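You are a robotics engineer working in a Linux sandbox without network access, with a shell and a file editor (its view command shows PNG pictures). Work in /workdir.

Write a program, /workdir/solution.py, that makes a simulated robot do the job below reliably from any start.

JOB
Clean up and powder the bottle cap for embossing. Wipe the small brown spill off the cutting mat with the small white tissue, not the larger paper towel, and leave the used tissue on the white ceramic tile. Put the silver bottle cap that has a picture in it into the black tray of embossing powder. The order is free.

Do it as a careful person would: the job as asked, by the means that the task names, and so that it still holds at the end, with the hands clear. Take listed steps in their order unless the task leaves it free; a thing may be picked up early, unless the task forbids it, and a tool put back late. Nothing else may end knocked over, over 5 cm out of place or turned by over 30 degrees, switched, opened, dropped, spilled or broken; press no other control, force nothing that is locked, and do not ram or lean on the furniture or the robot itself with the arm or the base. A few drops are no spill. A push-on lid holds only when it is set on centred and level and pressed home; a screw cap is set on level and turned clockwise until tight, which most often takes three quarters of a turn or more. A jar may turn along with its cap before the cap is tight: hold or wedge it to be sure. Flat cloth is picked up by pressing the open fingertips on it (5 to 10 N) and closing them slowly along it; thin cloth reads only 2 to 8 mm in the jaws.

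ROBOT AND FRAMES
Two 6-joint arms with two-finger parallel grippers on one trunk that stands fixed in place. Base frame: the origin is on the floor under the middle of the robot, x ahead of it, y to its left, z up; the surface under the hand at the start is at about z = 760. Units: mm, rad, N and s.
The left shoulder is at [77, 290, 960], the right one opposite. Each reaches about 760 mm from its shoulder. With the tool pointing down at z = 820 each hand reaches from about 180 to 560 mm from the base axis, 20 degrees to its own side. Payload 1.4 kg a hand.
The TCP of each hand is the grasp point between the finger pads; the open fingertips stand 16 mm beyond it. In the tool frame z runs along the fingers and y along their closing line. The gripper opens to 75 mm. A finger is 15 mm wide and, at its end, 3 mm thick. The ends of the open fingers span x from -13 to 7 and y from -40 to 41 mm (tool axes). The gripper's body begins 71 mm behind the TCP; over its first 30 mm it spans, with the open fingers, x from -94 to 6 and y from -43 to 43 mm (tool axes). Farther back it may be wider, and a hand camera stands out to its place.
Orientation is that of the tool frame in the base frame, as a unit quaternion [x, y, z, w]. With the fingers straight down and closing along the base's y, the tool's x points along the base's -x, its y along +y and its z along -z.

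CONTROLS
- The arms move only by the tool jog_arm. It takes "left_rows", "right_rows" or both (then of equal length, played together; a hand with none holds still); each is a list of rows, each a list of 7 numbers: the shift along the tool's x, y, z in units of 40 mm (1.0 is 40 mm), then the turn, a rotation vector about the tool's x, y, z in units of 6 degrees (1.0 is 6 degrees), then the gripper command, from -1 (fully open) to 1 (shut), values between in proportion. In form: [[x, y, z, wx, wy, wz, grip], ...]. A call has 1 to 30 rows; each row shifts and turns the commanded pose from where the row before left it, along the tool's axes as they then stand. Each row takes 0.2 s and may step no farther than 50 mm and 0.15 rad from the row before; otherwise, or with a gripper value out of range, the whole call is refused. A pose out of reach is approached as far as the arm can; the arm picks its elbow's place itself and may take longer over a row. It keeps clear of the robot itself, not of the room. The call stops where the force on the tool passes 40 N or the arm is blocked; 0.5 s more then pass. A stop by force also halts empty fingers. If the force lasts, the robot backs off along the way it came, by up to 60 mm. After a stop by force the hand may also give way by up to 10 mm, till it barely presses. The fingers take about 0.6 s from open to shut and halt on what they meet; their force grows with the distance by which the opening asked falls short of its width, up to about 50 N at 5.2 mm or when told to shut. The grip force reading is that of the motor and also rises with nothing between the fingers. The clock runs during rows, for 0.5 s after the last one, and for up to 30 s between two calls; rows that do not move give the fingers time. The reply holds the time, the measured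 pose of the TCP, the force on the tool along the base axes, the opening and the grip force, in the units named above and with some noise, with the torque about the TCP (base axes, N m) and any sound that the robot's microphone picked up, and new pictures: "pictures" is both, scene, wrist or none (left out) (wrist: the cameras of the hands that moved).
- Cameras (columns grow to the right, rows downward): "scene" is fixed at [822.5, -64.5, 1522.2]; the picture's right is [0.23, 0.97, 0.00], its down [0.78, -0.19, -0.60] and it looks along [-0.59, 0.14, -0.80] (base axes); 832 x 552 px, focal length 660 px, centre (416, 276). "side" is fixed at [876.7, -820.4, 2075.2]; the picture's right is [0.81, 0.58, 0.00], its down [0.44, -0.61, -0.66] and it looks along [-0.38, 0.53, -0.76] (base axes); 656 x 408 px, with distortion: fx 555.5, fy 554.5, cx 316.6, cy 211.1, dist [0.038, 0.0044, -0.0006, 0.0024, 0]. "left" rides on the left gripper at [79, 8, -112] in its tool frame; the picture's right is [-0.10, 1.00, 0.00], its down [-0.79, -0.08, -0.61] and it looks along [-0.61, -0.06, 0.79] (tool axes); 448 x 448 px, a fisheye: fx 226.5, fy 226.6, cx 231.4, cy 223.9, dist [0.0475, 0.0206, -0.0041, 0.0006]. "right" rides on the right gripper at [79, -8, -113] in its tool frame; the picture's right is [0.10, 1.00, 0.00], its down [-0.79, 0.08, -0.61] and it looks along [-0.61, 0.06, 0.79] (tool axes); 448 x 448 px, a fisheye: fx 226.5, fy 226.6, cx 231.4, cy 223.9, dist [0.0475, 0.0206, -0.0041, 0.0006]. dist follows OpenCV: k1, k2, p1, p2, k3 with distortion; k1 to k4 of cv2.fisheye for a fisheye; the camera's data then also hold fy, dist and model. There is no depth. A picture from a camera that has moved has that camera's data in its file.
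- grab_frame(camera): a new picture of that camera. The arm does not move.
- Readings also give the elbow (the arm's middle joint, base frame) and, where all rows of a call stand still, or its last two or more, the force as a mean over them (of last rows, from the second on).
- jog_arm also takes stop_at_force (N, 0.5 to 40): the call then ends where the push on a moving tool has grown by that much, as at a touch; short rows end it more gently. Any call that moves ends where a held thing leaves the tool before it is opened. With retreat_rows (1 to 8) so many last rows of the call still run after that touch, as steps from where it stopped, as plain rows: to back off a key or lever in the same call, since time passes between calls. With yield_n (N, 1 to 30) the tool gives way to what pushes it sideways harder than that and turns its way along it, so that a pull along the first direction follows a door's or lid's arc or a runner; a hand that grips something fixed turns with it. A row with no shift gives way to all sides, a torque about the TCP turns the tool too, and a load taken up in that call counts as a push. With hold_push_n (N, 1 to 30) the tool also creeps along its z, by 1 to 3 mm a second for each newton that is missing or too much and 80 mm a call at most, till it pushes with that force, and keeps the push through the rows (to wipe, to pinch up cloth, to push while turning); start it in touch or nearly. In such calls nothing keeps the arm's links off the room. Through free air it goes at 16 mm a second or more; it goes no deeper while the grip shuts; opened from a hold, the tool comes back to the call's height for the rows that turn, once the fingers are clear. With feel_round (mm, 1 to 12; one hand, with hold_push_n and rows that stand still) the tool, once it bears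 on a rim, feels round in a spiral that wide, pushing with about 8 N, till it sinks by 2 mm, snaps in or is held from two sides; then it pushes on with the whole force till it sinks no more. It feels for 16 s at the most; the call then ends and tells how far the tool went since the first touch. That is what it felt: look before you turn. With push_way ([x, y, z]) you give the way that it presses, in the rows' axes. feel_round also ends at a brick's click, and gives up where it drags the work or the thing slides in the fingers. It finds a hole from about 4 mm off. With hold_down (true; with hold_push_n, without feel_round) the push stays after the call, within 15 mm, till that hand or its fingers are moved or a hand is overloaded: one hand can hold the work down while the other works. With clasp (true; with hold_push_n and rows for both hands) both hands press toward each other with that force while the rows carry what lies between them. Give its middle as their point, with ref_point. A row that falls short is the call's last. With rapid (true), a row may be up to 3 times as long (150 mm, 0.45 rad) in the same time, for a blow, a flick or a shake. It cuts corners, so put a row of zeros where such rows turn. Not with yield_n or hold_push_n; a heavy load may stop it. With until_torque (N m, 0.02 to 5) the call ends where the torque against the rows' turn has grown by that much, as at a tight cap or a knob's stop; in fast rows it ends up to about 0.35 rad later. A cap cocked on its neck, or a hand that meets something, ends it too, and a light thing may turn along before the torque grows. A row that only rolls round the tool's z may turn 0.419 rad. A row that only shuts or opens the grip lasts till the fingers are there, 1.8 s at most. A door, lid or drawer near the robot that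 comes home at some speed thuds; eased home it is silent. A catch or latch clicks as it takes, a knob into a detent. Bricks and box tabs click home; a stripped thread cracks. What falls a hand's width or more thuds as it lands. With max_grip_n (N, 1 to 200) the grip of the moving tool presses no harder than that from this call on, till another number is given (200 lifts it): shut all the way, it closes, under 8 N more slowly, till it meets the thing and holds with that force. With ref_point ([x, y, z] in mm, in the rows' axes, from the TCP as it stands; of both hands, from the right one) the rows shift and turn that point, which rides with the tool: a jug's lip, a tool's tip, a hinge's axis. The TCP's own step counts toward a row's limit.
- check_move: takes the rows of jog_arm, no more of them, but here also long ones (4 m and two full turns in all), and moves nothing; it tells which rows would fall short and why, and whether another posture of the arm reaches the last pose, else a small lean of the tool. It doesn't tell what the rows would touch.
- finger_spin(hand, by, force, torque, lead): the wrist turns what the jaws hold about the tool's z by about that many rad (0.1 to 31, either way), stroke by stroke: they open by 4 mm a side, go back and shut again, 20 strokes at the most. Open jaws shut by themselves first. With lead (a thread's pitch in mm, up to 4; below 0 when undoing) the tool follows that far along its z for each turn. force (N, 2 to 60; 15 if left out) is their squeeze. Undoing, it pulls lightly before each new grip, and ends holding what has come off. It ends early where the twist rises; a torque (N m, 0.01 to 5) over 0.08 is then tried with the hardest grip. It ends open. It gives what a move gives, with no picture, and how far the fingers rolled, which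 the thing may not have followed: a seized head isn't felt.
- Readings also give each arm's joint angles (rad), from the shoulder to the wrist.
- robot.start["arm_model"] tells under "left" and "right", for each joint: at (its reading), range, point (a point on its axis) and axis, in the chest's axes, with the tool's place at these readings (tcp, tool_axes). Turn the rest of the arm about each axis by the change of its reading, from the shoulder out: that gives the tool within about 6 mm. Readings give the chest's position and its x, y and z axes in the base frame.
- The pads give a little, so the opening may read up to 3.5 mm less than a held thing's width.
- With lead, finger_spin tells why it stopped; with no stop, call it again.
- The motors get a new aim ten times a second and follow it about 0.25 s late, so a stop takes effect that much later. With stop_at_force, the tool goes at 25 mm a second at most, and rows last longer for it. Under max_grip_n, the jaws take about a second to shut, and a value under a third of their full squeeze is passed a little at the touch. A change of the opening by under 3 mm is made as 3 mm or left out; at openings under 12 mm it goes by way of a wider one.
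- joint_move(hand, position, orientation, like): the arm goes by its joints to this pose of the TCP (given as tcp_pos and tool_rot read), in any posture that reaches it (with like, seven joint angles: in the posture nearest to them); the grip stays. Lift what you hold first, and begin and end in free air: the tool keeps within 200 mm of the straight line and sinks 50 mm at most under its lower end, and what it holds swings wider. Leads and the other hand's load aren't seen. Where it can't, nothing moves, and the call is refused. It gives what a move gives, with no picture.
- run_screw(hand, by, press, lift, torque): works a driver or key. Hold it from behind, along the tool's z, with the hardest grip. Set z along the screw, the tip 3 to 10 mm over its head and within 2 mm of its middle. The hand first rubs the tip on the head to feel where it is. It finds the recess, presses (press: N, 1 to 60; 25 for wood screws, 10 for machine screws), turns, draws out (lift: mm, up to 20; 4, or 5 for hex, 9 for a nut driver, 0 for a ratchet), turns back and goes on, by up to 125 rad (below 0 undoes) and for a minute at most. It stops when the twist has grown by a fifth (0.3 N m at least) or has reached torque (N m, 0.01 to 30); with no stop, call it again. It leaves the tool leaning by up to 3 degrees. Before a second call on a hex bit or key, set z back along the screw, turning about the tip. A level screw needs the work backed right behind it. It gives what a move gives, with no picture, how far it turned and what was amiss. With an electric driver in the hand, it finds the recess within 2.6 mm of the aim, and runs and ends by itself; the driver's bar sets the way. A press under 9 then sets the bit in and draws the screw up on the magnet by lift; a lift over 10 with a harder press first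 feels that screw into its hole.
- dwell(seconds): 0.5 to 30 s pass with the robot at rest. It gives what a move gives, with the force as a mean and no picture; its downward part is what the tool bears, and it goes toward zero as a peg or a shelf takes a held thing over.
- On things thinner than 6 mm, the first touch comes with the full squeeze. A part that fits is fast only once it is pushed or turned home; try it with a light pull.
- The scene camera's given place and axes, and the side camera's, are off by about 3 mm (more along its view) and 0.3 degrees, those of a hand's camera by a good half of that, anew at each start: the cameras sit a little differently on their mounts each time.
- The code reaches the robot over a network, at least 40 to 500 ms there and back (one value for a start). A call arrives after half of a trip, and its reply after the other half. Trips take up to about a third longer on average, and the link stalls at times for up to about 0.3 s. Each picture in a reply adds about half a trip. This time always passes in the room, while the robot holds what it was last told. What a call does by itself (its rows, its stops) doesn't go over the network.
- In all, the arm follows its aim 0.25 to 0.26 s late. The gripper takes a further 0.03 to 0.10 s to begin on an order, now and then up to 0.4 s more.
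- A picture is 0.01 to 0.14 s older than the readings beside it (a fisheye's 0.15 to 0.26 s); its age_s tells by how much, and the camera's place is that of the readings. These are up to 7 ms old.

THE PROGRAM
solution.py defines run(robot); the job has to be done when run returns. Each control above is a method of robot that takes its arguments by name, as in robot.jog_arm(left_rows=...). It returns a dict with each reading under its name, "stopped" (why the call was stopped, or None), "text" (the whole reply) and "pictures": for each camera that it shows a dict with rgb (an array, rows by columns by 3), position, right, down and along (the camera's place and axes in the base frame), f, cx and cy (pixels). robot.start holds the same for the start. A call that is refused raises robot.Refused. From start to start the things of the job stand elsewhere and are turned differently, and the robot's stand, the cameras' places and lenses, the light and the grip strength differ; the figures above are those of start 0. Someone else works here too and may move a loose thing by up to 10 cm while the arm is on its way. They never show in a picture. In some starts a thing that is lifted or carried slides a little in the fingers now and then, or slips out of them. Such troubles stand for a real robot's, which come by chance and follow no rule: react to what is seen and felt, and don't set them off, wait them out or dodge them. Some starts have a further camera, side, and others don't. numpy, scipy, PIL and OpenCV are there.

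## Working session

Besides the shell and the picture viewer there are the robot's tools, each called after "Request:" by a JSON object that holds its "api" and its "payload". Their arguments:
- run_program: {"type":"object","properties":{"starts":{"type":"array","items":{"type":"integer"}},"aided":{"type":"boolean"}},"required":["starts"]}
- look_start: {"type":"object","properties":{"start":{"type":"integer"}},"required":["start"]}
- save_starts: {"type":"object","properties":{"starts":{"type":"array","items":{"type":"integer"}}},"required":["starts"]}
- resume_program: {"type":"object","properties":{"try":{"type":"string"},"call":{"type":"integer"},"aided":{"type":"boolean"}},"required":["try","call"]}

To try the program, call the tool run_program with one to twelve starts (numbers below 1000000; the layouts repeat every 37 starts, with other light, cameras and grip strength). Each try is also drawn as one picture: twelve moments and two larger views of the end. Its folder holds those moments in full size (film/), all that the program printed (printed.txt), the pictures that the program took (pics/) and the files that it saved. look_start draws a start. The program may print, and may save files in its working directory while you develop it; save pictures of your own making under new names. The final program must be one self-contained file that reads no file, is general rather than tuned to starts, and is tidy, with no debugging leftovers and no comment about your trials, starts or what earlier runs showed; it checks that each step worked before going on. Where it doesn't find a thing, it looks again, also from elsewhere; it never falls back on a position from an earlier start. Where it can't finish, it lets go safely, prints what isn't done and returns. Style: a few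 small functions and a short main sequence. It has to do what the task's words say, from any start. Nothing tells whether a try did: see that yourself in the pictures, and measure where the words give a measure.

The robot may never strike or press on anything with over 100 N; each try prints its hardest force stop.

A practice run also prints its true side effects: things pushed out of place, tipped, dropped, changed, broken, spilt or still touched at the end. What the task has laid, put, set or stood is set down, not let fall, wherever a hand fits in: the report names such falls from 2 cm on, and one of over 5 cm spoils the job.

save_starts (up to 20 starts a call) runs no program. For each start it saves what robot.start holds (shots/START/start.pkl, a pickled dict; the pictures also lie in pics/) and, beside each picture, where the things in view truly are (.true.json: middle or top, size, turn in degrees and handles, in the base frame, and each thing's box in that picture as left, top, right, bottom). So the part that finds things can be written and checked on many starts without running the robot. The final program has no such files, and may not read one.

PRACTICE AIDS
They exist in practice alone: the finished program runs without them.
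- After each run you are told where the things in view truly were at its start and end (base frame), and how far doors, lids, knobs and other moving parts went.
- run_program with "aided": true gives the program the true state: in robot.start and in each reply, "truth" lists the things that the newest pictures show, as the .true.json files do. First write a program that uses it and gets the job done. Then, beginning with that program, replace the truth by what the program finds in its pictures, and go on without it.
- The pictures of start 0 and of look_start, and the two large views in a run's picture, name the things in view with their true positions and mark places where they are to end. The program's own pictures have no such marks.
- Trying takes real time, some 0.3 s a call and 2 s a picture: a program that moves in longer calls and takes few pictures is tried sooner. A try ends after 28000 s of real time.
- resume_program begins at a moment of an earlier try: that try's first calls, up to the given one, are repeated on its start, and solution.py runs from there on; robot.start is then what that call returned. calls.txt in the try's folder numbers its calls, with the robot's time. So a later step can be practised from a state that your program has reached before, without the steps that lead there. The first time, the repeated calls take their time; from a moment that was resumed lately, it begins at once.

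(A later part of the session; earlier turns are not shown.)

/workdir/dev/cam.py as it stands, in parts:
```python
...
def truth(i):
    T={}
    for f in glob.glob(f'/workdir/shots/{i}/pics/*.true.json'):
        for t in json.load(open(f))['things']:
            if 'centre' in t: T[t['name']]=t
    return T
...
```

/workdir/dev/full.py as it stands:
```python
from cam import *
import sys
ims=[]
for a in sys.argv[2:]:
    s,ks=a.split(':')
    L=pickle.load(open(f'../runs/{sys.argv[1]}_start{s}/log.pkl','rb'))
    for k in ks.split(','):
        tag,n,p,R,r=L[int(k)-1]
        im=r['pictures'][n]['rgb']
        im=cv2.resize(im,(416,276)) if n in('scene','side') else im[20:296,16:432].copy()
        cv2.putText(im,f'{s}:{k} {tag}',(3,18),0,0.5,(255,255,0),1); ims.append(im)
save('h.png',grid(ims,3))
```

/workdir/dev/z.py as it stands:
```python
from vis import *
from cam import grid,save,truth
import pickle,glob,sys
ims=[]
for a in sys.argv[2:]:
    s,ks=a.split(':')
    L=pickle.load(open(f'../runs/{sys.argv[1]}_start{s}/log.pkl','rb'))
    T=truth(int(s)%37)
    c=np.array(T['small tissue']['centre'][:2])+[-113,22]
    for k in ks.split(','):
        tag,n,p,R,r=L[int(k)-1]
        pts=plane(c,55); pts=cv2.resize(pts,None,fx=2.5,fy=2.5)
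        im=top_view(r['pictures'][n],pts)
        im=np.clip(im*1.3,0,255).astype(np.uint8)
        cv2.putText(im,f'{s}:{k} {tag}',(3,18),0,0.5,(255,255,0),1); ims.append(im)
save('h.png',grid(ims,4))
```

```bash
cd /workdir/dev && ls ../runs | tail -8; cat ../runs/016_start5/log.txt | cut -c1-190 | tail -75
```

```text
014_start2
014_start3
015_start0
015_start25
015_start5
016_start0
016_start25
016_start5
#33 r set_down            look at [490.8 -74.7 760.8] [27.6 21.8 -1. ] match 0.85 err [-4.  -5.5 -4.1] [-3.5  0.   1.4]
    r set_down            t=164 at [494.3 -81.1 761. ] [26.5 21.9 -1.7] lag [17.5 -0.6 33. ] F [ 3.5 -0.8  8.3] gap 49.9 0.0 
#34 r set_down            look at [494.7 -82.  761.4] [26.5 21.9 -1.8] match 0.84 err [-3.5 -6.4 -3.8] [-3.6 -0.1  1.4]
    r set_down/travel     t=167 at [497.7 -84.9 836.2] [26.6 19.6 -1.2] lag [ 2.9 -2.8  2.2] F [ 1.4  1.3 -2.8] gap 50.1 0.1 
    r set_down/travel     t=168 at [498.  -80.8 856.9] [27.2 19.2 -0.4] lag [ 6.5 -5.4  4.9] F [-3.2 -2.2 -3.6] gap 50.1 0.1 
#35 r set_down            look at [496.5 -77.6 855.2] [27.6 19.4 -0.3] match 0.84 err [-5.  -3.3 -5.4] [-3.4 -0.2  1.7]
    r park/travel         t=173 at [ 276.1 -451.5  950.9] [-34.5  19.6  -0.2] lag [ -4.1  -1.3 -11.1] F [ 0.7  0.9 -1.5] gap 50.1 0.1 
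    l locate/travel       t=179 at [453.9 -41.1 891.2] [-40.5  20.5   0.4] lag [-1.3  3.1  9.2] F [-10.1   9.   -1.5] gap 75.0 0.1 
#36 l pick/locate         look at [453.9 -41.1 891.2] [-40.5  20.5   0.4] match 0.48 err [-4.4  8.  -3.9] [1.8 2.4 0.8]
    l pick/travel         t=181 at [486.2 -87.8 850.6] [-41.9  27.5   0.2] lag [ 0.2  2.2 13.6] F [1.7 0.6 1.8] gap 46.4 0.1 
    l pick                t=182 at [488.9 -91.8 823. ] [-42.3  27.5   0.3] lag [ 3.   0.3 17.7] F [-3.7  4.4  0.6] gap 46.4 0.1 
#37 l pick                look at [494.7 -96.8 816.5] [-42.5  27.1   1.6] match 0.62 err [  1.2   2.7 -10.4] [3.1 1.9 0.6]
found [ 5. -1.  0.]
    l pick                t=184 at [484.1 -90.6 777.7] [-43.   25.2  -0.1] lag [-3.7  1.1 -2.6] F [ 7.1 -7.  -1.3] gap 46.4 0.0 
#38 l pick                look at [483.1 -93.5 778.3] [-43.2  25.4   0.1] match 0.64 err [ 0.1 -0.2 -9.9] [3.1 1.7 0.4]
found [-1. -1.  0.]
    l pick                t=185 at [490.4 -94.  781.3] [-42.8  27.1   0.1] lag [-3.3 -0.9 -1.3] F [ 5.8 -5.8  0.3] gap 46.4 0.1 
#39 l pick                look at [488.9 -93.6 779.4] [-42.9  26.9  -0.1] match 0.63 err [ -1.2   0.2 -11.8] [3.1 2.  0.3]
    l pick                t=186 at [492.1 -92.9 775.5] [-42.5  27.7  -0.2] lag [-1.3 -1.8  4.2] F [ 1.7 -1.5  0.1] gap 46.4 0.0 
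    l pick                t=187 at [491.8 -92.4 771. ] [-42.5  27.8  -0.1] lag [ 0.5 -2.2  5.1] F [ 5.6 -5.3  1.2] gap 46.4 0.0 
#40 l pick                look at [494.1 -91.4 772.5] [-42.3  28.   -0.1] match 0.63 err [  1.1   1.2 -10.2] [3.  1.9 0.5]
    l pick                t=188 at [491.4 -92.5 772. ] [-42.5  27.5  -0.1] lag [ 1.9 -2.8 11.2] F [-1.3  1.4  0. ] gap 46.4 0.1 
    l pick/press          t=190 at [490.7 -92.1 762.8] [-42.4  28.1  -0. ] lag [ 5.5 -6.2 20.9] F [ 6.5 -5.5  4.3] gap 46.4 0.1 
    l pick/press          t=191 at [490.7 -92.  762.1] [-42.4  28.5   0. ] lag [ 7.5 -8.  29.5] F [ 3.6 -4.9  7.5] gap 46.4 0.0 
#41 l pick                look at [490.9 -90.7 762.6] [-42.4  28.5   0. ] match 0.65 err [ 1.2  2.5 -9.7] [3.  1.9 0.6]
target [490. -92. 762.]
    l pick                t=195 at [493.4 -93.6 762.9] [-42.4  29.8   0. ] lag [ 10.  -10.9  29.7] F [0.1 1.4 5.3] gap 28.9 17.0 
#42 l pick                look at [493.8 -93.6 762.8] [-42.4  29.8  -0. ] match 0.65 err [ 1.7  2.6 -9.7] [3.  1.9 0.6]
    l pick/travel         t=198 at [493.5 -91.8 838.5] [-42.3  27.2  -0. ] lag [-0.4  1.7  4.5] F [-2.5  3.8 -1.2] gap 28.8 16.8 
    l pick/travel         t=199 at [487.4 -89.1 820.6] [-42.6  26.6   0.1] lag [-2.6  2.9 -3.4] F [11.9 -9.4 -0.2] gap 28.8 16.6 
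#43 l pick                look at [487.2 -90.6 820.3] [-42.6  26.5   0.1] match 0.70 err [  1.4   1.1 -10. ] [3.  1.9 0.6]
    l put/travel          t=203 at [519.3 148.8 816. ] [-18.1  19.4   0.3] lag [  0.6  -1.4 -11. ] F [-2.9  0.6 -1.3] gap 28.8 15.9 
#44 l put                 look at [508.5 153.6 827. ] [-18.1  23.6  -0.3] match 0.81 err [-10.5   6.5   1. ] [ 1.2 -1.9  0.7]
found [ 5.3 -3.1  0. ]
    l put                 t=205 at [523.3 148.1 832.5] [-18.1  21.2  -0.2] lag [ 1.  -1.  -2.4] F [-7.4  2.5 -0.3] gap 28.8 17.1 
#45 l put                 look at [522.7 147.8 838.8] [-17.7  19.8   2.4] match 0.80 err [-10.9   5.3   7.3] [ 4.1 -1.3  1. ]
found None
    l put                 t=206 at [523.3 144.7 826.8] [-18.3  19.4   0.5] lag [ 0.  -2.6  0.4] F [-4.5  0.9  0.7] gap 28.8 16.6 
    l put/set_down        t=208 at [526.6 144.1 796.9] [-18.2  20.    0.4] lag [ 2.6 -5.5  3.3] F [ 0.7 -0.6  1.9] gap 28.8 17.2 
    l put/set_down        t=209 at [526.4 144.7 779.7] [-18.3  20.4   0.5] lag [ 4.9 -8.   6. ] F [ 0.1 -1.7  3.9] gap 28.8 16.3 
#46 l put/set_down        look at [526.4 144.7 779.7] [-18.3  20.4   0.5] match 0.56 err [-10.9   5.3   7.3] [ 4.1 -1.3  1. ]
    l set_down/press      t=210 at [526.7 144.4 777.8] [-18.2  21.    0.5] lag [ 9.  -9.5 17.1] F [ 4.6 -2.9  7.1] gap 28.6 16.3 
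    l set_down/press      t=212 at [527.1 144.1 777.5] [-18.3  21.5   0.5] lag [ 10.8 -10.3  21.8] F [ 3.1 -1.6  7.6] gap 28.6 15.9 
    l set_down/press      t=213 at [527.6 143.9 777. ] [-18.4  22.    0.6] lag [ 12.7 -11.   26.3] F [ 1.3 -0.6 10.5] gap 28.6 15.9 
    l set_down/press      t=214 at [527.9 143.5 776.6] [-18.3  22.3   0.5] lag [ 14.4 -11.8  30.9] F [ 1.6 -0.8 11.3] gap 28.6 16.1 
#47 l put/set_down        look at [532.6 146.6 776.7] [-18.8  21.    0. ] match 0.67 err [-5.8  8.4  7.4] [4.1 0.1 0.5]
    l put/set_down        t=216 at [532.3 146.4 780.5] [-18.9  21.    0. ] lag [ 13.7 -12.   34.7] F [ 0.3 -0.4  1.4] gap 49.6 0.1  row 1 (row 1: the arm can't take that pose from this postu
#48 l put/set_down        look at [532.3 146.4 780.5] [-18.9  21.    0. ] match 0.42 err [-5.8  8.4  7.4] [4.1 0.1 0.5]
    l set_down/travel     t=219 at [523.3 148.3 820.5] [-18.9  19.9   0.1] lag [ -9.    1.9 -13.5] F [ 4.6 -1.1 -2.5] gap 49.6 0.0 
    l set_down/travel     t=220 at [517.2 150.2 844.2] [-18.5  22.6   0.3] lag [-6.8  3.1 -7.8] F [ 8.6 -2.7 -0.6] gap 49.6 0.1 
#49 l put/set_down        look at [517.2 150.2 844.2] [-18.5  22.6   0.3] match 0.49 err [-5.8  8.4  7.4] [4.1 0.1 0.5]
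    l park/travel         t=224 at [269.3 459.3 916.8] [34.6 21.7 -1.8] lag [0. 0. 0.] F [ 0.  -0.8 -2.7] gap 49.6 0.0 
Traceback (most recent call last):
  File "solution.py", line 468, in run
    try: _run(robot)
         ~~~~^^^^^^^
  File "solution.py", line 436, in run
    LOG.append(('end', 'scene', None, None, {'pictures': {'scene': next(views(hands))}}))
                                                                   ~~~~^^^^^^^^^^^^^^
  File "solution.py", line 332, in views
    hand.park()
    ~~~~~~~~~^^
  File "solution.py", line 274, in park
    self.travel(self.base + [220, 150 * np.sign(self.base[1]), 0], 200)
    ~~~~~~~~~~~^^^^^^^^^^^^^^^^^^^^^^^^^^^^^^^^^^^^^^^^^^^^^^^^^^^^^^^^
  File "solution.py", line 269, in travel
    self.move(goal, self.frame_for(goal), step=15 if self.held else 25, **options)
    ~~~~~~~~~^^^^^^^^^^^^^^^^^^^^^^^^^^^^^^^^^^^^^^^^^^^^^^^^^^^^^^^^^^^^^^^^^^^^^
  File "solution.py", line 455, in _m
    try: return _move(s, *a, **k)
                ~~~~~^^^^^^^^^^^^
  File "solution.py", line 248, in move
    raise Trouble(f"the {self.name} arm was held up: {self.reading['stopped'] or 'out of reach'}")
<run_path>.Trouble: the left arm was held up: out of reach
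```

```bash
cd /workdir/dev && python full.py 016 5:43,44,45,46,47,48,49 && cat ../runs/016_start0/log.txt | cut -c1-190 | grep -n -A40 "put" | tail -42
```

```text
72-    l pick                t=141 at [521.1  30.6 811.9] [-30.5  19.3   0.1] lag [  2.3   5.3 -20.2] F [-4.8  2.1 -0.7] gap 45.6 0.1 
73-#24 l pick                look at [523.4  29.9 811.7] [-30.7  19.    0. ] match 0.81 err [-1.5  3.3 -1.5] [-2.6  0.3  0.1]
74-found [0. 0. 0.]
75-    l pick                t=142 at [522.5  26.8 800.6] [-31.1  20.1  -0.1] lag [  2.7   5.1 -17.6] F [ 6.3 -4.1  0.7] gap 45.6 0.1 
76-#25 l pick                look at [522.9  28.8 799.9] [-31.3  20.   -0.3] match 0.80 err [-1.   5.3 -2.2] [-2.8  0.6 -0. ]
77-found [0. 0. 0.]
78-    l pick                t=143 at [523.8  27.5 786.6] [-30.7  20.8  -0.3] lag [  4.5   5.6 -11. ] F [-1.7  2.3  1.5] gap 45.6 0.0 
79-#26 l pick                look at [524.   28.  787.2] [-30.8  20.8  -0.3] match 0.80 err [-0.8  5.8 -1.6] [-2.8  0.6 -0.1]
80-    l pick                t=145 at [524.4  27.1 774.7] [-30.4  20.6  -0.1] lag [ 6.9  5.8 -6.2] F [-0.1  1.1  1.6] gap 45.6 0.0 
81-    l pick                t=146 at [522.   26.5 768. ] [-30.5  19.7   0.3] lag [ 6.9  5.2 -8.2] F [-11.3   6.6   1. ] gap 45.6 0.0 
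82-#27 l pick                look at [522.3  26.6 770.2] [-30.4  20.1   0.3] match 0.83 err [-0.7  5.9  0.5] [-3.   0.2  0. ]
83-    l pick                t=146 at [521.2  27.  766.2] [-30.4  20.    0.2] lag [ 6.2  5.2 -8. ] F [ 4.4 -4.2 -0.1] gap 45.6 0.0 
84-    l pick/press          t=148 at [521.3  27.3 763. ] [-30.3  21.    0.1] lag [11.2  2.6  7.8] F [ 3.5 -1.8  6.7] gap 45.6 0.1 
85-    l pick/press          t=149 at [521.1  27.  762.8] [-30.2  21.5   0.1] lag [12.3  1.5 12.6] F [ 3.9 -2.5  8.4] gap 45.6 0.0 
86-#28 l pick                look at [521.   26.6 761.4] [-30.3  21.3   0.2] match 0.84 err [-0.8  5.4 -0.8] [-2.8  0.3 -0. ]
87-target [522.  27. 762.]
88-    l pick                t=153 at [522.4  26.4 761. ] [-30.4  21.8   0.1] lag [13.7  1.4 12.2] F [ 2.9 -1.8  7.6] gap 31.5 18.8 
89-#29 l pick                look at [522.1  25.9 761. ] [-30.6  21.8   0.1] match 0.88 err [-1.1  5.  -0.8] [-2.8  0.3 -0.2]
90-    l pick/travel         t=156 at [525.3  26.9 824.4] [-30.6  19.9   0.1] lag [ 3.2  1.  -9.6] F [-0.9 -0.2  0.6] gap 31.5 18.5 
91-    l pick/travel         t=157 at [522.3  30.1 802.6] [-30.5  19.4   0.1] lag [  0.3   3.1 -21.4] F [ 2.7 -2.8 -0.7] gap 31.5 22.6 
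92-#30 l pick                look at [520.6  28.  801.1] [-30.6  19.2   0.1] match 0.83 err [-2.8  2.9 -2.3] [-2.7  0.5 -0.2]
93:    l put/travel          t=158 at [519.8  31.3 808.3] [-30.7  18.6   0.1] lag [ -0.8   3.3 -25.7] F [-4.6  3.2 -2.4] gap 31.5 22.8 
94:    l put/travel          t=161 at [457.4 174.  814.9] [-17.8  19.5  -0. ] lag [  0.4   0.9 -12.1] F [ 6.  -2.8  0.2] gap 31.5 22.4 
95:#31 l put                 look at [457.4 174.  814.9] [-17.8  19.5  -0. ] match 0.40 err [-2.8  2.9 -2.3] [-2.7  0.5 -0.2]
96-found [-6.1  1.9  0. ]
97:    l put                 t=162 at [451.9 175.6 823.9] [-17.6  20.2  -0. ] lag [  1.3   1.6 -12.1] F [ 3.5 -1.2  0.1] gap 31.5 18.6 
98:#32 l put                 look at [451.6 170.5 821.9] [-17.6  20.6   2.7] match 0.74 err [-3.4 -3.  -4.3] [-0.3 -0.7 -0.2]
99-found [ 1.9 -3.1  0. ]
100:    l put                 t=164 at [449.5 173.9 822.8] [-18.   19.6   0.2] lag [ -1.7   4.4 -13.3] F [-5.1  0.9 -2.1] gap 31.5 18.1 
101:    l put/set_down        t=165 at [458.4 171.  804.3] [-18.   21.    0.2] lag [ 3.9  3.6 -3.1] F [-0.3 -0.2  3.3] gap 31.5 17.9 
102:    l put/set_down        t=166 at [452.6 170.5 776.9] [-18.2  21.    0.2] lag [ 3.6  2.3 -3.2] F [-2.7  0.8  2.4] gap 31.5 18.3 
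103:#33 l put/set_down        look at [454.2 175.8 780.6] [-18.   20.6  -1.7] match 0.66 err [-1.5  2.8 -0.6] [-2.   0.3 -0. ]
104-    l set_down/press      t=168 at [451.  178.4 768.5] [-17.9  20.6  -1.7] lag [ 3.8  3.1 -2.3] F [ 0.6 -0.6  1.7] gap 31.5 18.3 
105-    l set_down/press      t=169 at [454.1 176.9 763.9] [-17.8  21.9  -1.6] lag [10.3  0.5  5.2] F [0.9 0.5 3.7] gap 31.5 18.1 
106-    l set_down/press      t=170 at [455.2 176.8 762.9] [-17.8  22.4  -1.7] lag [12.9  0.   9.2] F [ 0.7 -0.7  7.7] gap 31.5 18.6 
107:#34 l put/set_down        look at [456.9 177.2 763.4] [-19.   25.7  -1.9] match 0.76 err [-0.8  3.5 -0.2] [-3.2 -2.8 -1.2]
108:    l put/set_down        t=172 at [456.3 172.7 764.3] [-19.2  25.9  -2.7] lag [13.2 -4.9 10.2] F [-0.9 -1.3  8.4] gap 49.6 0.0 
109:#35 l put/set_down        look at [456.3 172.7 764.3] [-19.2  25.9  -2.7] match 0.48 err [-0.8  3.5 -0.2] [-3.2 -2.8 -1.2]
110-    l set_down/travel     t=174 at [457.8 172.  816.8] [-19.4  22.1  -2.4] lag [  1.6  -0.7 -17.2] F [-3.6  3.1 -2.3] gap 49.6 0.1 
111-    l set_down/travel     t=175 at [457.8 170.9 839. ] [-18.2  20.1  -0.4] lag [  4.9  -0.9 -13. ] F [ 0.5  0.4 -2. ] gap 49.6 0.1 
112:#36 l put/set_down        look at [457.8 170.9 839. ] [-18.2  20.1  -0.4] match 0.25 err [-0.8  3.5 -0.2] [-3.2 -2.8 -1.2]
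113-    l park/travel         t=179 at [285.4 436.8 970.5] [34.3 19.4  0.2] lag [  5.5 -13.3   8.5] F [-1.  -1.3 -3.7] gap 49.6 0.1 
```

View /workdir/dev/h.png

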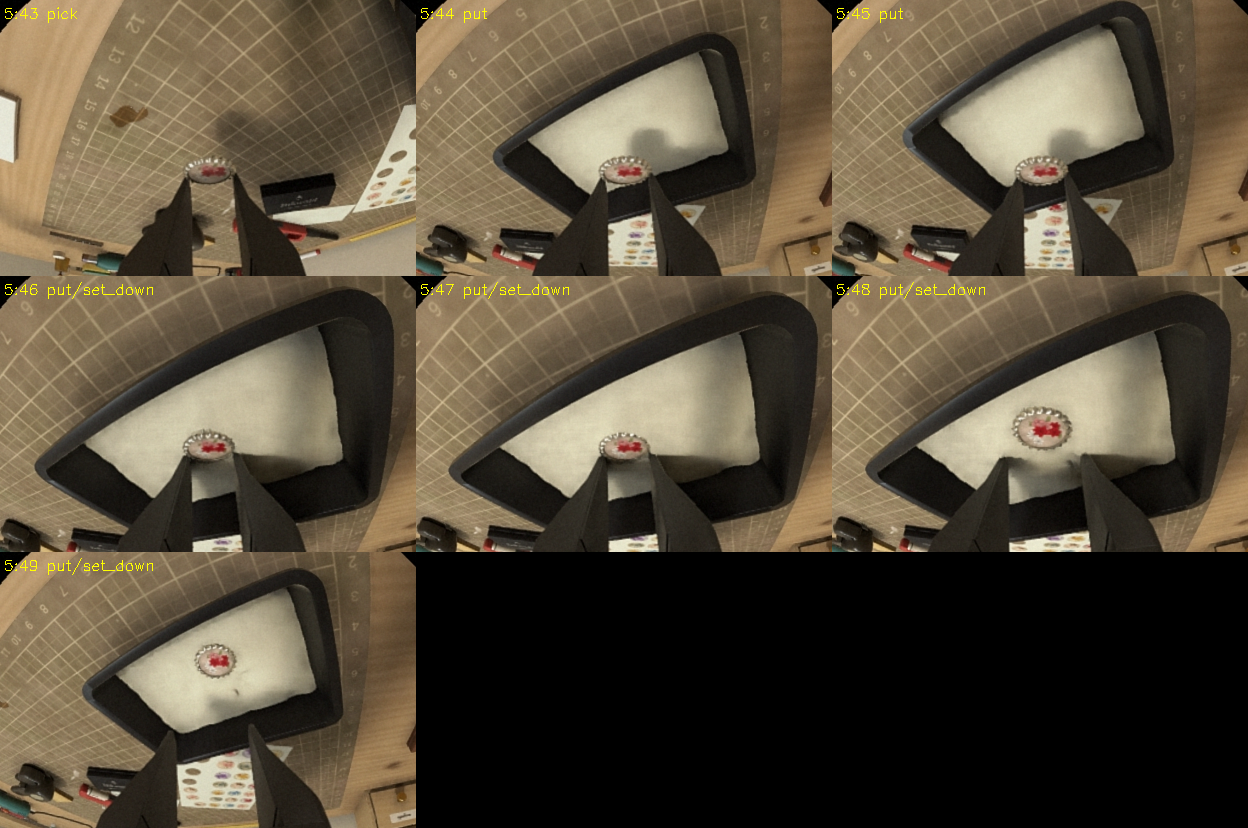

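```bash
cd /workdir/dev && grep RES ../runs/016_start*/log.txt; grep -n "^#" ../runs/016_start0/log.txt | cut -c1-60 | sed -n 12,24p; python full.py 016 0:17,18,19,20,21,30,33,34,35,36; python -c "
from cam import *
T=truth(0)
for k,v in T.items(): print(k, v.get('centre'), v.get('size'))
"
```

```text
../runs/016_start0/log.txt:RES B 15 155 718 0.216 [ 6.9  6.4 -0. ]
../runs/016_start5/log.txt:RES C 15 162 672 0.241 [-12.9  -2.7   0. ]
36:#13 r wipe                look at [450.5 -16.  801.7] [35
39:#14 r wipe                look at [447.4 -17.5 763.7] [36
45:#15 r wipe/inspect        look at [472.7  -0.5 846.9] [36
48:#16 r put                 look at [295.7 -99.  827.1] [40
51:#17 r put                 look at [297.4 -97.6 826.5] [40
56:#18 r put/set_down        look at [296.6 -98.  775.2] [40
59:#19 r put/set_down        look at [296.8 -97.9 766.2] [40
61:#20 r put/set_down        look at [296.6 -97.9 767.1] [40
64:#21 r put/set_down        look at [295.3 -97.5 849.2] [40
67:#22 l locate              look at [414.9 188.9 878.9] [-1
70:#23 l pick/locate         look at [482.5  47.5 876. ] [-2
73:#24 l pick                look at [523.4  29.9 811.7] [-3
76:#25 l pick                look at [522.9  28.8 799.9] [-3
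small tissue [565.0, -39.0, 763.0] None
picture bottle cap [523.0, 26.0, 764.0] [33.0, 33.0, 4.0]
powder tray [466.0, 165.0, 783.0] [170.0, 125.0, 42.0]
ceramic tile [300.0, -100.0, 763.0] [100.0, 100.0, 7.0]
punch lever [588.0, -222.0, 797.0] None
circle punch [583.0, -193.0, 787.0] [128.0, 88.0, 50.0]
tweezers [478.0, -408.0, 764.0] [124.0, 8.0, 8.0]
tweezers leaf [480.0, -414.0, 764.0] None
blank bottle cap [637.0, -222.0, 776.0] [33.0, 33.0, 4.0]
ink pad lid [662.0, 2.0, 775.0] [92.0, 60.0, 11.0]
embossing ink pad [662.0, 2.0, 768.0] [94.0, 62.0, 13.0]
wooden block [670.0, -236.0, 768.0] [75.0, 60.0, 12.0]
```

View /workdir/dev/h.png

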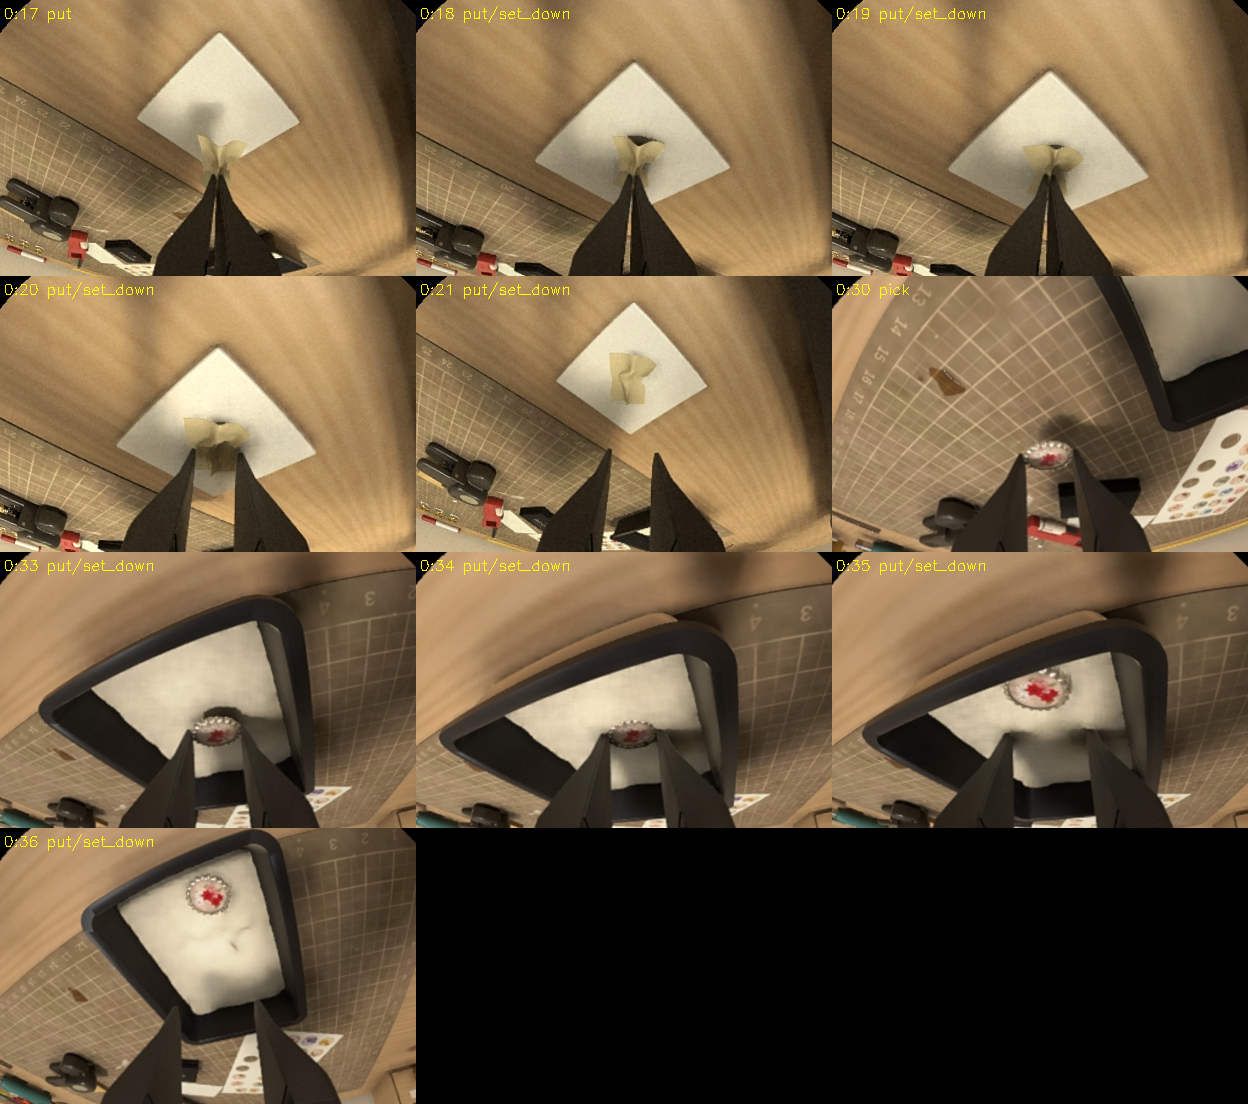

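```bash
cd /workdir/runs && ls 016_start0 016_start0/film | head -40; cat 016_start0/printed.txt | tail -5; grep -rl "wiped" . --include=*.txt --include=*.json | head; tail -3 016_start0/calls.txt | cut -c1-200; cd ../dev; python z.py 016 0:10,11,15,22,23,30 5:10,11,15,36,37,43; grep -n "^#" ../runs/016_start0/log.txt | cut -c1-60 | sed -n 9,12p
```

```text
016_start0:
calls.txt
film
film.png
log.pkl
log.txt
pics
printed.txt
solution.py

016_start0/film:
00_0s.png
01_7s.png
02_18s.png
03_31s.png
04_55s.png
05_67s.png
06_106s.png
07_121s.png
08_132s.png
09_148s.png
10_175s.png
11_179s.png
110 175.1 s grab_frame
111 178.7 s jog_arm
112 178.8 s grab_frame
27:#10 r pick                look at [567.6 -34.6 763.6] [27
30:#11 r pick                look at [557.7 -40.4 809.5] [27
33:#12 r wipe/inspect        look at [475.9  -1.4 838.8] [35
36:#13 r wipe                look at [450.5 -16.  801.7] [35
```

View /workdir/dev/h.png

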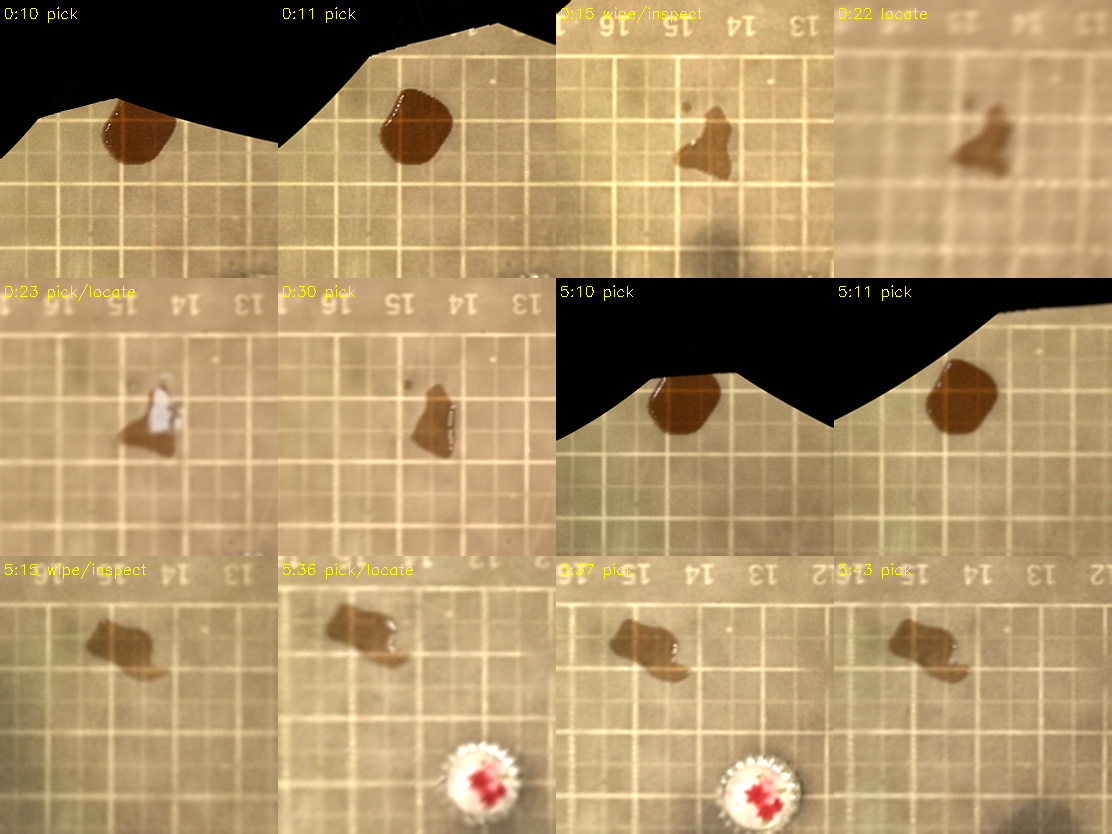

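View /workdir/start0/pics/000_scene.png

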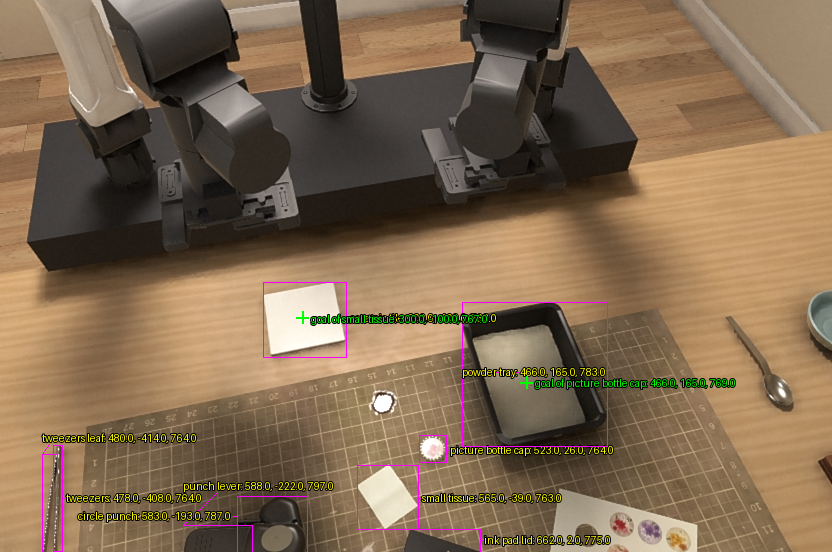

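```bash
cd /workdir/runs && ls | tr '\n' ' '; echo; grep -h RES */log.txt | cut -c1-100 | wc -l; for d in 01[0-5]_*; do echo "== $d: $(grep -h RES $d/log.txt 2>/dev/null | awk '{printf "%s %s %s %s | ", $2,$3,$4,$5}' | cut -c1-260)"; done; ls ../dev
```

```text
003_start0 004_start0 004_start25 005_start3 006_start3 007_start18 007_start2 007_start3 007_start35 008_start18 008_start2 008_start3 008_start35 009_start18 009_start2 009_start3 009_start35 010_start18 010_start2 010_start3 010_start35 011_start18 011_start2 011_start3 011_start35 012_start2 012_start3 013_start3 014_start2 014_start3 015_start0 015_start25 015_start5 016_start0 016_start25 016_start5 
98
== 010_start18: O (758, 638, 1.26, | O brush 8 (742, | O brush 10 (740, | 
== 010_start2: N (795, 694, 1.25, | N brush 8 (780, | N brush 10 (778, | 
== 010_start3: M (781, 708, 1.3, | M brush 8 (607, | M loose 12 (617, | 
== 010_start35: P (781, 662, 1.29, | P loose5 13 (0, | 
== 011_start18: S (761, 638, 1.26, | S slow lift 8 | S fast lift 9 | 
== 011_start2: R (798, 695, 1.25, | R drag slow 9 | 
== 011_start3: Q (783, 710, 1.3, | Q brush 8 (605, | Q print light 9 | Q print press 10 | Q again 11 (638, | 
== 011_start35: T (773, 656, 1.29, | T fast lift 8 | T slant 9 (515, | 
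== 012_start2: V (799, 696, 1.25, | V brush 8 (801, | V dip 14 (739, | 
== 012_start3: U (785, 717, 1.31, | U dip 7 (768, | 
== 013_start3: U (782, 711, 1.3, | U dip 7 (776, | U brush 14 (658, | U brush 16 (712, | 
== 014_start2: X (798, 697, 1.25, | X aside 9 (617, | 
== 014_start3: W (782, 711, 1.3, | W aside 12 (571, | W pinched 16 (512, | 
== 015_start0: 204.3575281947827 520.5343433731098 0.39259182568152445 [ | 212.93317351955645 520.5343433731098 0.40906652218128425 [-1.4 | 205.29160472014064 520.5343433731098 0.3943862827375278 [-3.6 | 
== 015_start25: 
== 015_start5: 202.05589930280485 434.18589540053813 0.46536725730440304 [-13.1 | 215.4120211994048 434.18589540053813 0.49612855572078496 [-11.2 | 226.71814803437195 434.18589540053813 0.5221683855603453 [-9.4 | 
cam.py
det.py
devwrap.py
e1.py
e10.py
e11.py
e2.py
e3.py
e4.py
e5.py
e6.py
e7.py
e8.py
e9.py
full.py
h.png
h2.png
kin.py
lib.py
m.py
m0.png
m1.py
m12.png
m16.png
m4.png
m8.png
p_det.py
p_det_old.py
p_hand.py
p_hand_old.py
p_head.py
reg0.py
show.py
t1.py
t2.py
t3.py
tab.py
tdet.py
tdet0.py
top_a.png
top_b.png
tops.py
treg.py
vis.py
x2.py
xlib.py
z.py
z0.png
```

```bash
cd /workdir/runs && for d in 00[5-9]_* 01[0-4]_*; do echo "== $d"; grep -h RES $d/log.txt 2>/dev/null | sed 's/np.float[0-9]*//g; s/array//g' | cut -c5-62 | tr '\n' '|' | cut -c1-420; echo; done; sed -n 1,60p ../dev/e5.py | cut -c1-170
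```

```text
== 005_start3

== 006_start3

== 007_start18
C (755, 634, ([-0.7, -0. ]))|C 9 (559, 157, ([-9.6, -3.4])) 1.4|C 12 (752, 194, ([-11.3,  -7.8])) 1.4|C 15 (738, 199, ([-14.1,  -9.3])) 1.4|C 18 (802, 204, ([-14.5, -10. ])) 1.4|

== 007_start2
B (798, 696, ([-0.7, -0.2]))|B 9 (764, 207, ([-7.8,  0.1])) 1.4|B 12 (870, 207, ([-9. , -1.5])) 1.4|B 15 (913, 218, ([-9.4, -2.5])) 1.4|B 18 (970, 225, ([-9.6, -3.7])) 1.4|

== 007_start3
A (783, 712, ([-0.8, -0. ]))|A 9 (624, 155, ([-2.2,  1.3])) 1.4|A 12 (743, 174, ([-3.3,  0.5])) 1.4|A 15 (710, 169, ([-5.5, -0.2])) 1.4|A 18 (743, 176, ([-5.5, -0.5])) 1.4|

== 007_start35
D (773, 657, ([-0.5, -0.2]))|D 9 (691, 186, ([-8.2, -6.7])) 1.6|D 12 (737, 195, ([-11.1, -11. ])) 1.6|D 15 (810, 206, ([-11.5,  -9.8])) 1.6|D 18 (832, 213, ([-11.8, -10.2])) 1.6|

== 008_start18
G (759, 637, ([-0.6, -0.2]))|G dab 9 (847, 351, ([-1.6, -1.4])) 2.0|G brush 11 (553, 147, ([ 1.5, -1.7])) 2.0|G wait 12 (467, 139, ([4.6, 1.2]))|

== 008_start2
F (794, 687, ([-0.6, -0.3]))|F 9 (790, 389, ([ 1. , -0.8]))|

== 008_start3
E (783, 712, ([-0.8, -0. ]))|E dab 9 (761, 285, ([1.5, 1.9])) 1.8|E brush 11 (656, 151, ([-1.2,  1.2])) 1.8|E rub 13 (937, 192, ([-4.9, -1.7])) 1.8|

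== 008_start35
H (782, 658, ([-0.7, -0.1]))|H sweep 8 (976, 259, ([-6.3, -3.2])) 1.4|H slow 10 (1043, 221, ([-18.6,  -9.9])) 1.4|

== 009_start18
K (762, 639, 1.25, ([-0.6, -0.2,  0. ]))|K brush 8 (533, 143, 0.38, ([1.6, 1.6, 0. ])) 1.7|K brush 10 (702, 172, 0.33, ([-2.8,  0.6,  0. ])) 1.7|K brush 12 (831, 201, 0.33, ([-2.2,  0.3,  0. ])) 1.7|K brush 14 (745, 185, 0.33, ([-3.1, -0. ,  0. ])) 1.7|K brush 16 (867, 201, 0.31, ([-3.7, -1. ,  0. ])) 1.7|K brush 18 (920, 205, 0.3, ([-4.3, -0.5,  0. ])) 1.7|

== 009_start2
J (794, 687, 1.23, ([-0.6, -0.3,  0. ]))|J soak 12 (702, 179, 0.35, ([-9.1,  0.7,  0. ])) 1.7|J brush 14 (854, 208, 0.31, ([-12. ,   1.6,   0. ])) 1.8|

== 009_start3
I (780, 707, 1.3, ([-0.7, -0.2,  0. ]))|I brush 8 (565, 206, 0.5, ([12.9,  5.9,  0. ])) 1.4|I brush 10 (651, 170, 0.35, ([12.8,  6.1,  0. ])) 1.4|I soak 16 (630, 165, 0.35, ([12.7,  7.1,  0. ])) 1.6|

== 009_start35
L (769, 651, 1.28, ([-0.5, -0.2,  0. ]))|L dab 8 (473, 125, 0.39, ([-1.8, -0.2,  0. ])) 1.6|L dab 10 (563, 143, 0.38, ([0.7, 2.6, 0. ])) 1.6|L dab 12 (740, 197, 0.37, ([-2.8, -0.6,  0. ])) 1.6|L dab 14 (849, 206, 0.32, ([-7. , -3.1,  0. ])) 1.6|

== 010_start18
O (758, 638, 1.26, ([-0.8, -0.1,  0. ]))|O brush 8 (742, 554, 1.12, ([-1. , -0.1,  0. ])) 0.0 8.1|O brush 10 (740, 546, 1.09, ([-1. , -0.1,  0. ])) 0.0 6.9|

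== 010_start2
N (795, 694, 1.25, ([-0.6, -0.1,  0. ]))|N brush 8 (780, 610, 1.16, ([-0.6, -0.4,  0. ])) 0.0 43.3|N brush 10 (778, 593, 1.12, ([-0.6, -0.4,  0. ])) 0.0 42.8|

== 010_start3
M (781, 708, 1.3, ([-0.7, -0.1,  0. ]))|M brush 8 (607, 175, 0.41, ([4.1, 2.2, 0. ])) 1.4 59.0|M loose 12 (617, 171, 0.37, ([4. , 2.4, 0. ])) 2.7 0.1|

== 010_start35
P (781, 662, 1.29, ([-0.7, -0.1,  0. ]))|P loose5 13 (0, 0, 0, ([0., 0., 0.])) 5.6 0.1|

== 011_start18
S (761, 638, 1.26, ([-0.6, -0.2,  0. ]))|S slow lift 8 (657, 176, 0.35, ([-5.9,  1.8,  0. ])) 2.0 3|S fast lift 9 (778, 200, 0.38, ([-4.7,  2.4,  0. ])) 2.0 3|

== 011_start2
R (798, 695, 1.25, ([-0.6, -0.1,  0. ]))|R drag slow 9 (810, 177, 0.29, ([-10.3,   3.2,   0. ])) 1.|

== 011_start3
Q (783, 710, 1.3, ([-0.7, -0.2,  0. ]))|Q brush 8 (605, 182, 0.39, ([-10.7,  -2.9,   0. ])) 1.4 59|Q print light 9 (594, 182, 0.39, ([-11. ,  -2.4,   0. ])) |Q print press 10 (585, 179, 0.4, ([-11.3,  -2.3,   0. ])) |Q again 11 (638, 181, 0.37, ([-8.7, -1.4,  0. ])) 1.4 59.3|

== 011_start35
T (773, 656, 1.29, ([-0.5, -0.2,  0. ]))|T fast lift 8 (624, 157, 0.36, ([4.3, 1.5, 0. ])) 1.4 51.0|T slant 9 (515, 144, 0.38, ([-4.1,  3.8,  0. ])) 1.4 51.0|

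== 012_start2
V (799, 696, 1.25, ([-0.6, -0.2,  0. ]))|V brush 8 (801, 202, 0.35, ([-5.1,  2.3,  0. ])) 1.4 55.8|V dip 14 (739, 180, 0.32, ([-7.9,  0.7,  0. ])) 1.4 56.5|

== 012_start3
U (785, 717, 1.31, ([-0.8, -0.1,  0. ]))|U dip 7 (768, 416, 0.81, ([-8.6,  6.1,  0. ])) 23.9 0.0|

== 013_start3
U (782, 711, 1.3, ([-0.7, -0.1,  0. ]))|U dip 7 (776, 662, 1.26, ([-0.8, -0.3,  0. ])) 23.9 0.0|U brush 14 (658, 158, 0.31, ([1. , 0.8, 0. ])) 1.4 58.7|U brush 16 (712, 170, 0.31, ([-0.8,  0.7,  0. ])) 1.4 59.3|

== 014_start2
X (798, 697, 1.25, ([-0.7, -0.2,  0. ]))|X aside 9 (617, 177, 0.4, ([-5.5,  2.1,  0. ])) 0.0 39.9|

== 014_start3
W (782, 711, 1.3, ([-0.7, -0.1,  0. ]))|W aside 12 (571, 175, 0.42, ([-4.2, 14.3,  0. ])) 23.8 0.1|W pinched 16 (512, 171, 0.47, ([-7. , 14.8,  0. ])) 0.0 45|


def residue(pic, c):
    pts = plane(c, 55); v = top_view(pic, pts).astype(np.float32) + 4
    lr = cv2.GaussianBlur(np.log(v[..., 0] / v[..., 2]), (0, 0), 1.5)
    mat = pts[..., 0] > c[0] - 42
    d = (lr - np.median(lr[mat])) * mat
    m = d > 0.09
    return int(m.sum()), int(d[m].sum()), (pts[m].mean(0) - c)[:2] if m.any() else None

def run(robot):
    chart = robot.start['pictures']['scene']
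    V = {582: 'A', 767: 'B', 418: 'C', 810: 'D'}[min((582, 767, 418, 810), key=lambda x: abs(x - chart['position'][0]))]
    h = Hand(robot, 'right', chart)
    t = find_tissue(chart, (480, 30), 330); R = h.frame_for(t.at)
    h.move(t.at + [-60, -20, 120], R, gap=24)
    pic = h.look(True)
    S = find_spill(pic, (480, -50), 120); log('RES', V, residue(pic, S.at))
    h.move(t.at + 60 * UP); t = find_tissue(h.look(), t.at, 110)
    h.descend(t.at, R); h.press(18)
    h.move(gap=0, rows=12, rest=2)
    h.move(t.at + 50 * UP, R, step=10); h.look()
    R = h.frame_for(S.at); side = R[:, 1]; out = np.cross(side, UP)
    for k in range(4):
        A = S.at - 8 * out
        if V in 'AB': path = [side * 40, -side * 40] * 2 + [0 * side]
        if V == 'C': path = [out * 35, -out * 40] * 2 + [0 * side]
        if V == 'D': path = [30 * (np.cos(a) * out + np.sin(a) * side) for a in np.arange(0, 12.7, 1.05)] + [0 * side]
        h.move(A + 45 * UP, R)
        for z in (25, 8): h.nudge(A + z * UP, R, step=8)
        h.press(18 if V == 'B' else 6); h.look()
        a0 = h.aim
        for d in path: h.move(a0 + d, step=8)
        h.look()
        h.move(h.aim + 50 * UP, step=10)
        h.move(S.at + 85 * UP + 25 * out, h.frame_for(t.at)); log('RES', V, len(LOG) + 1, residue(h.look(), S.at), h.read('finger_gap'))
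```

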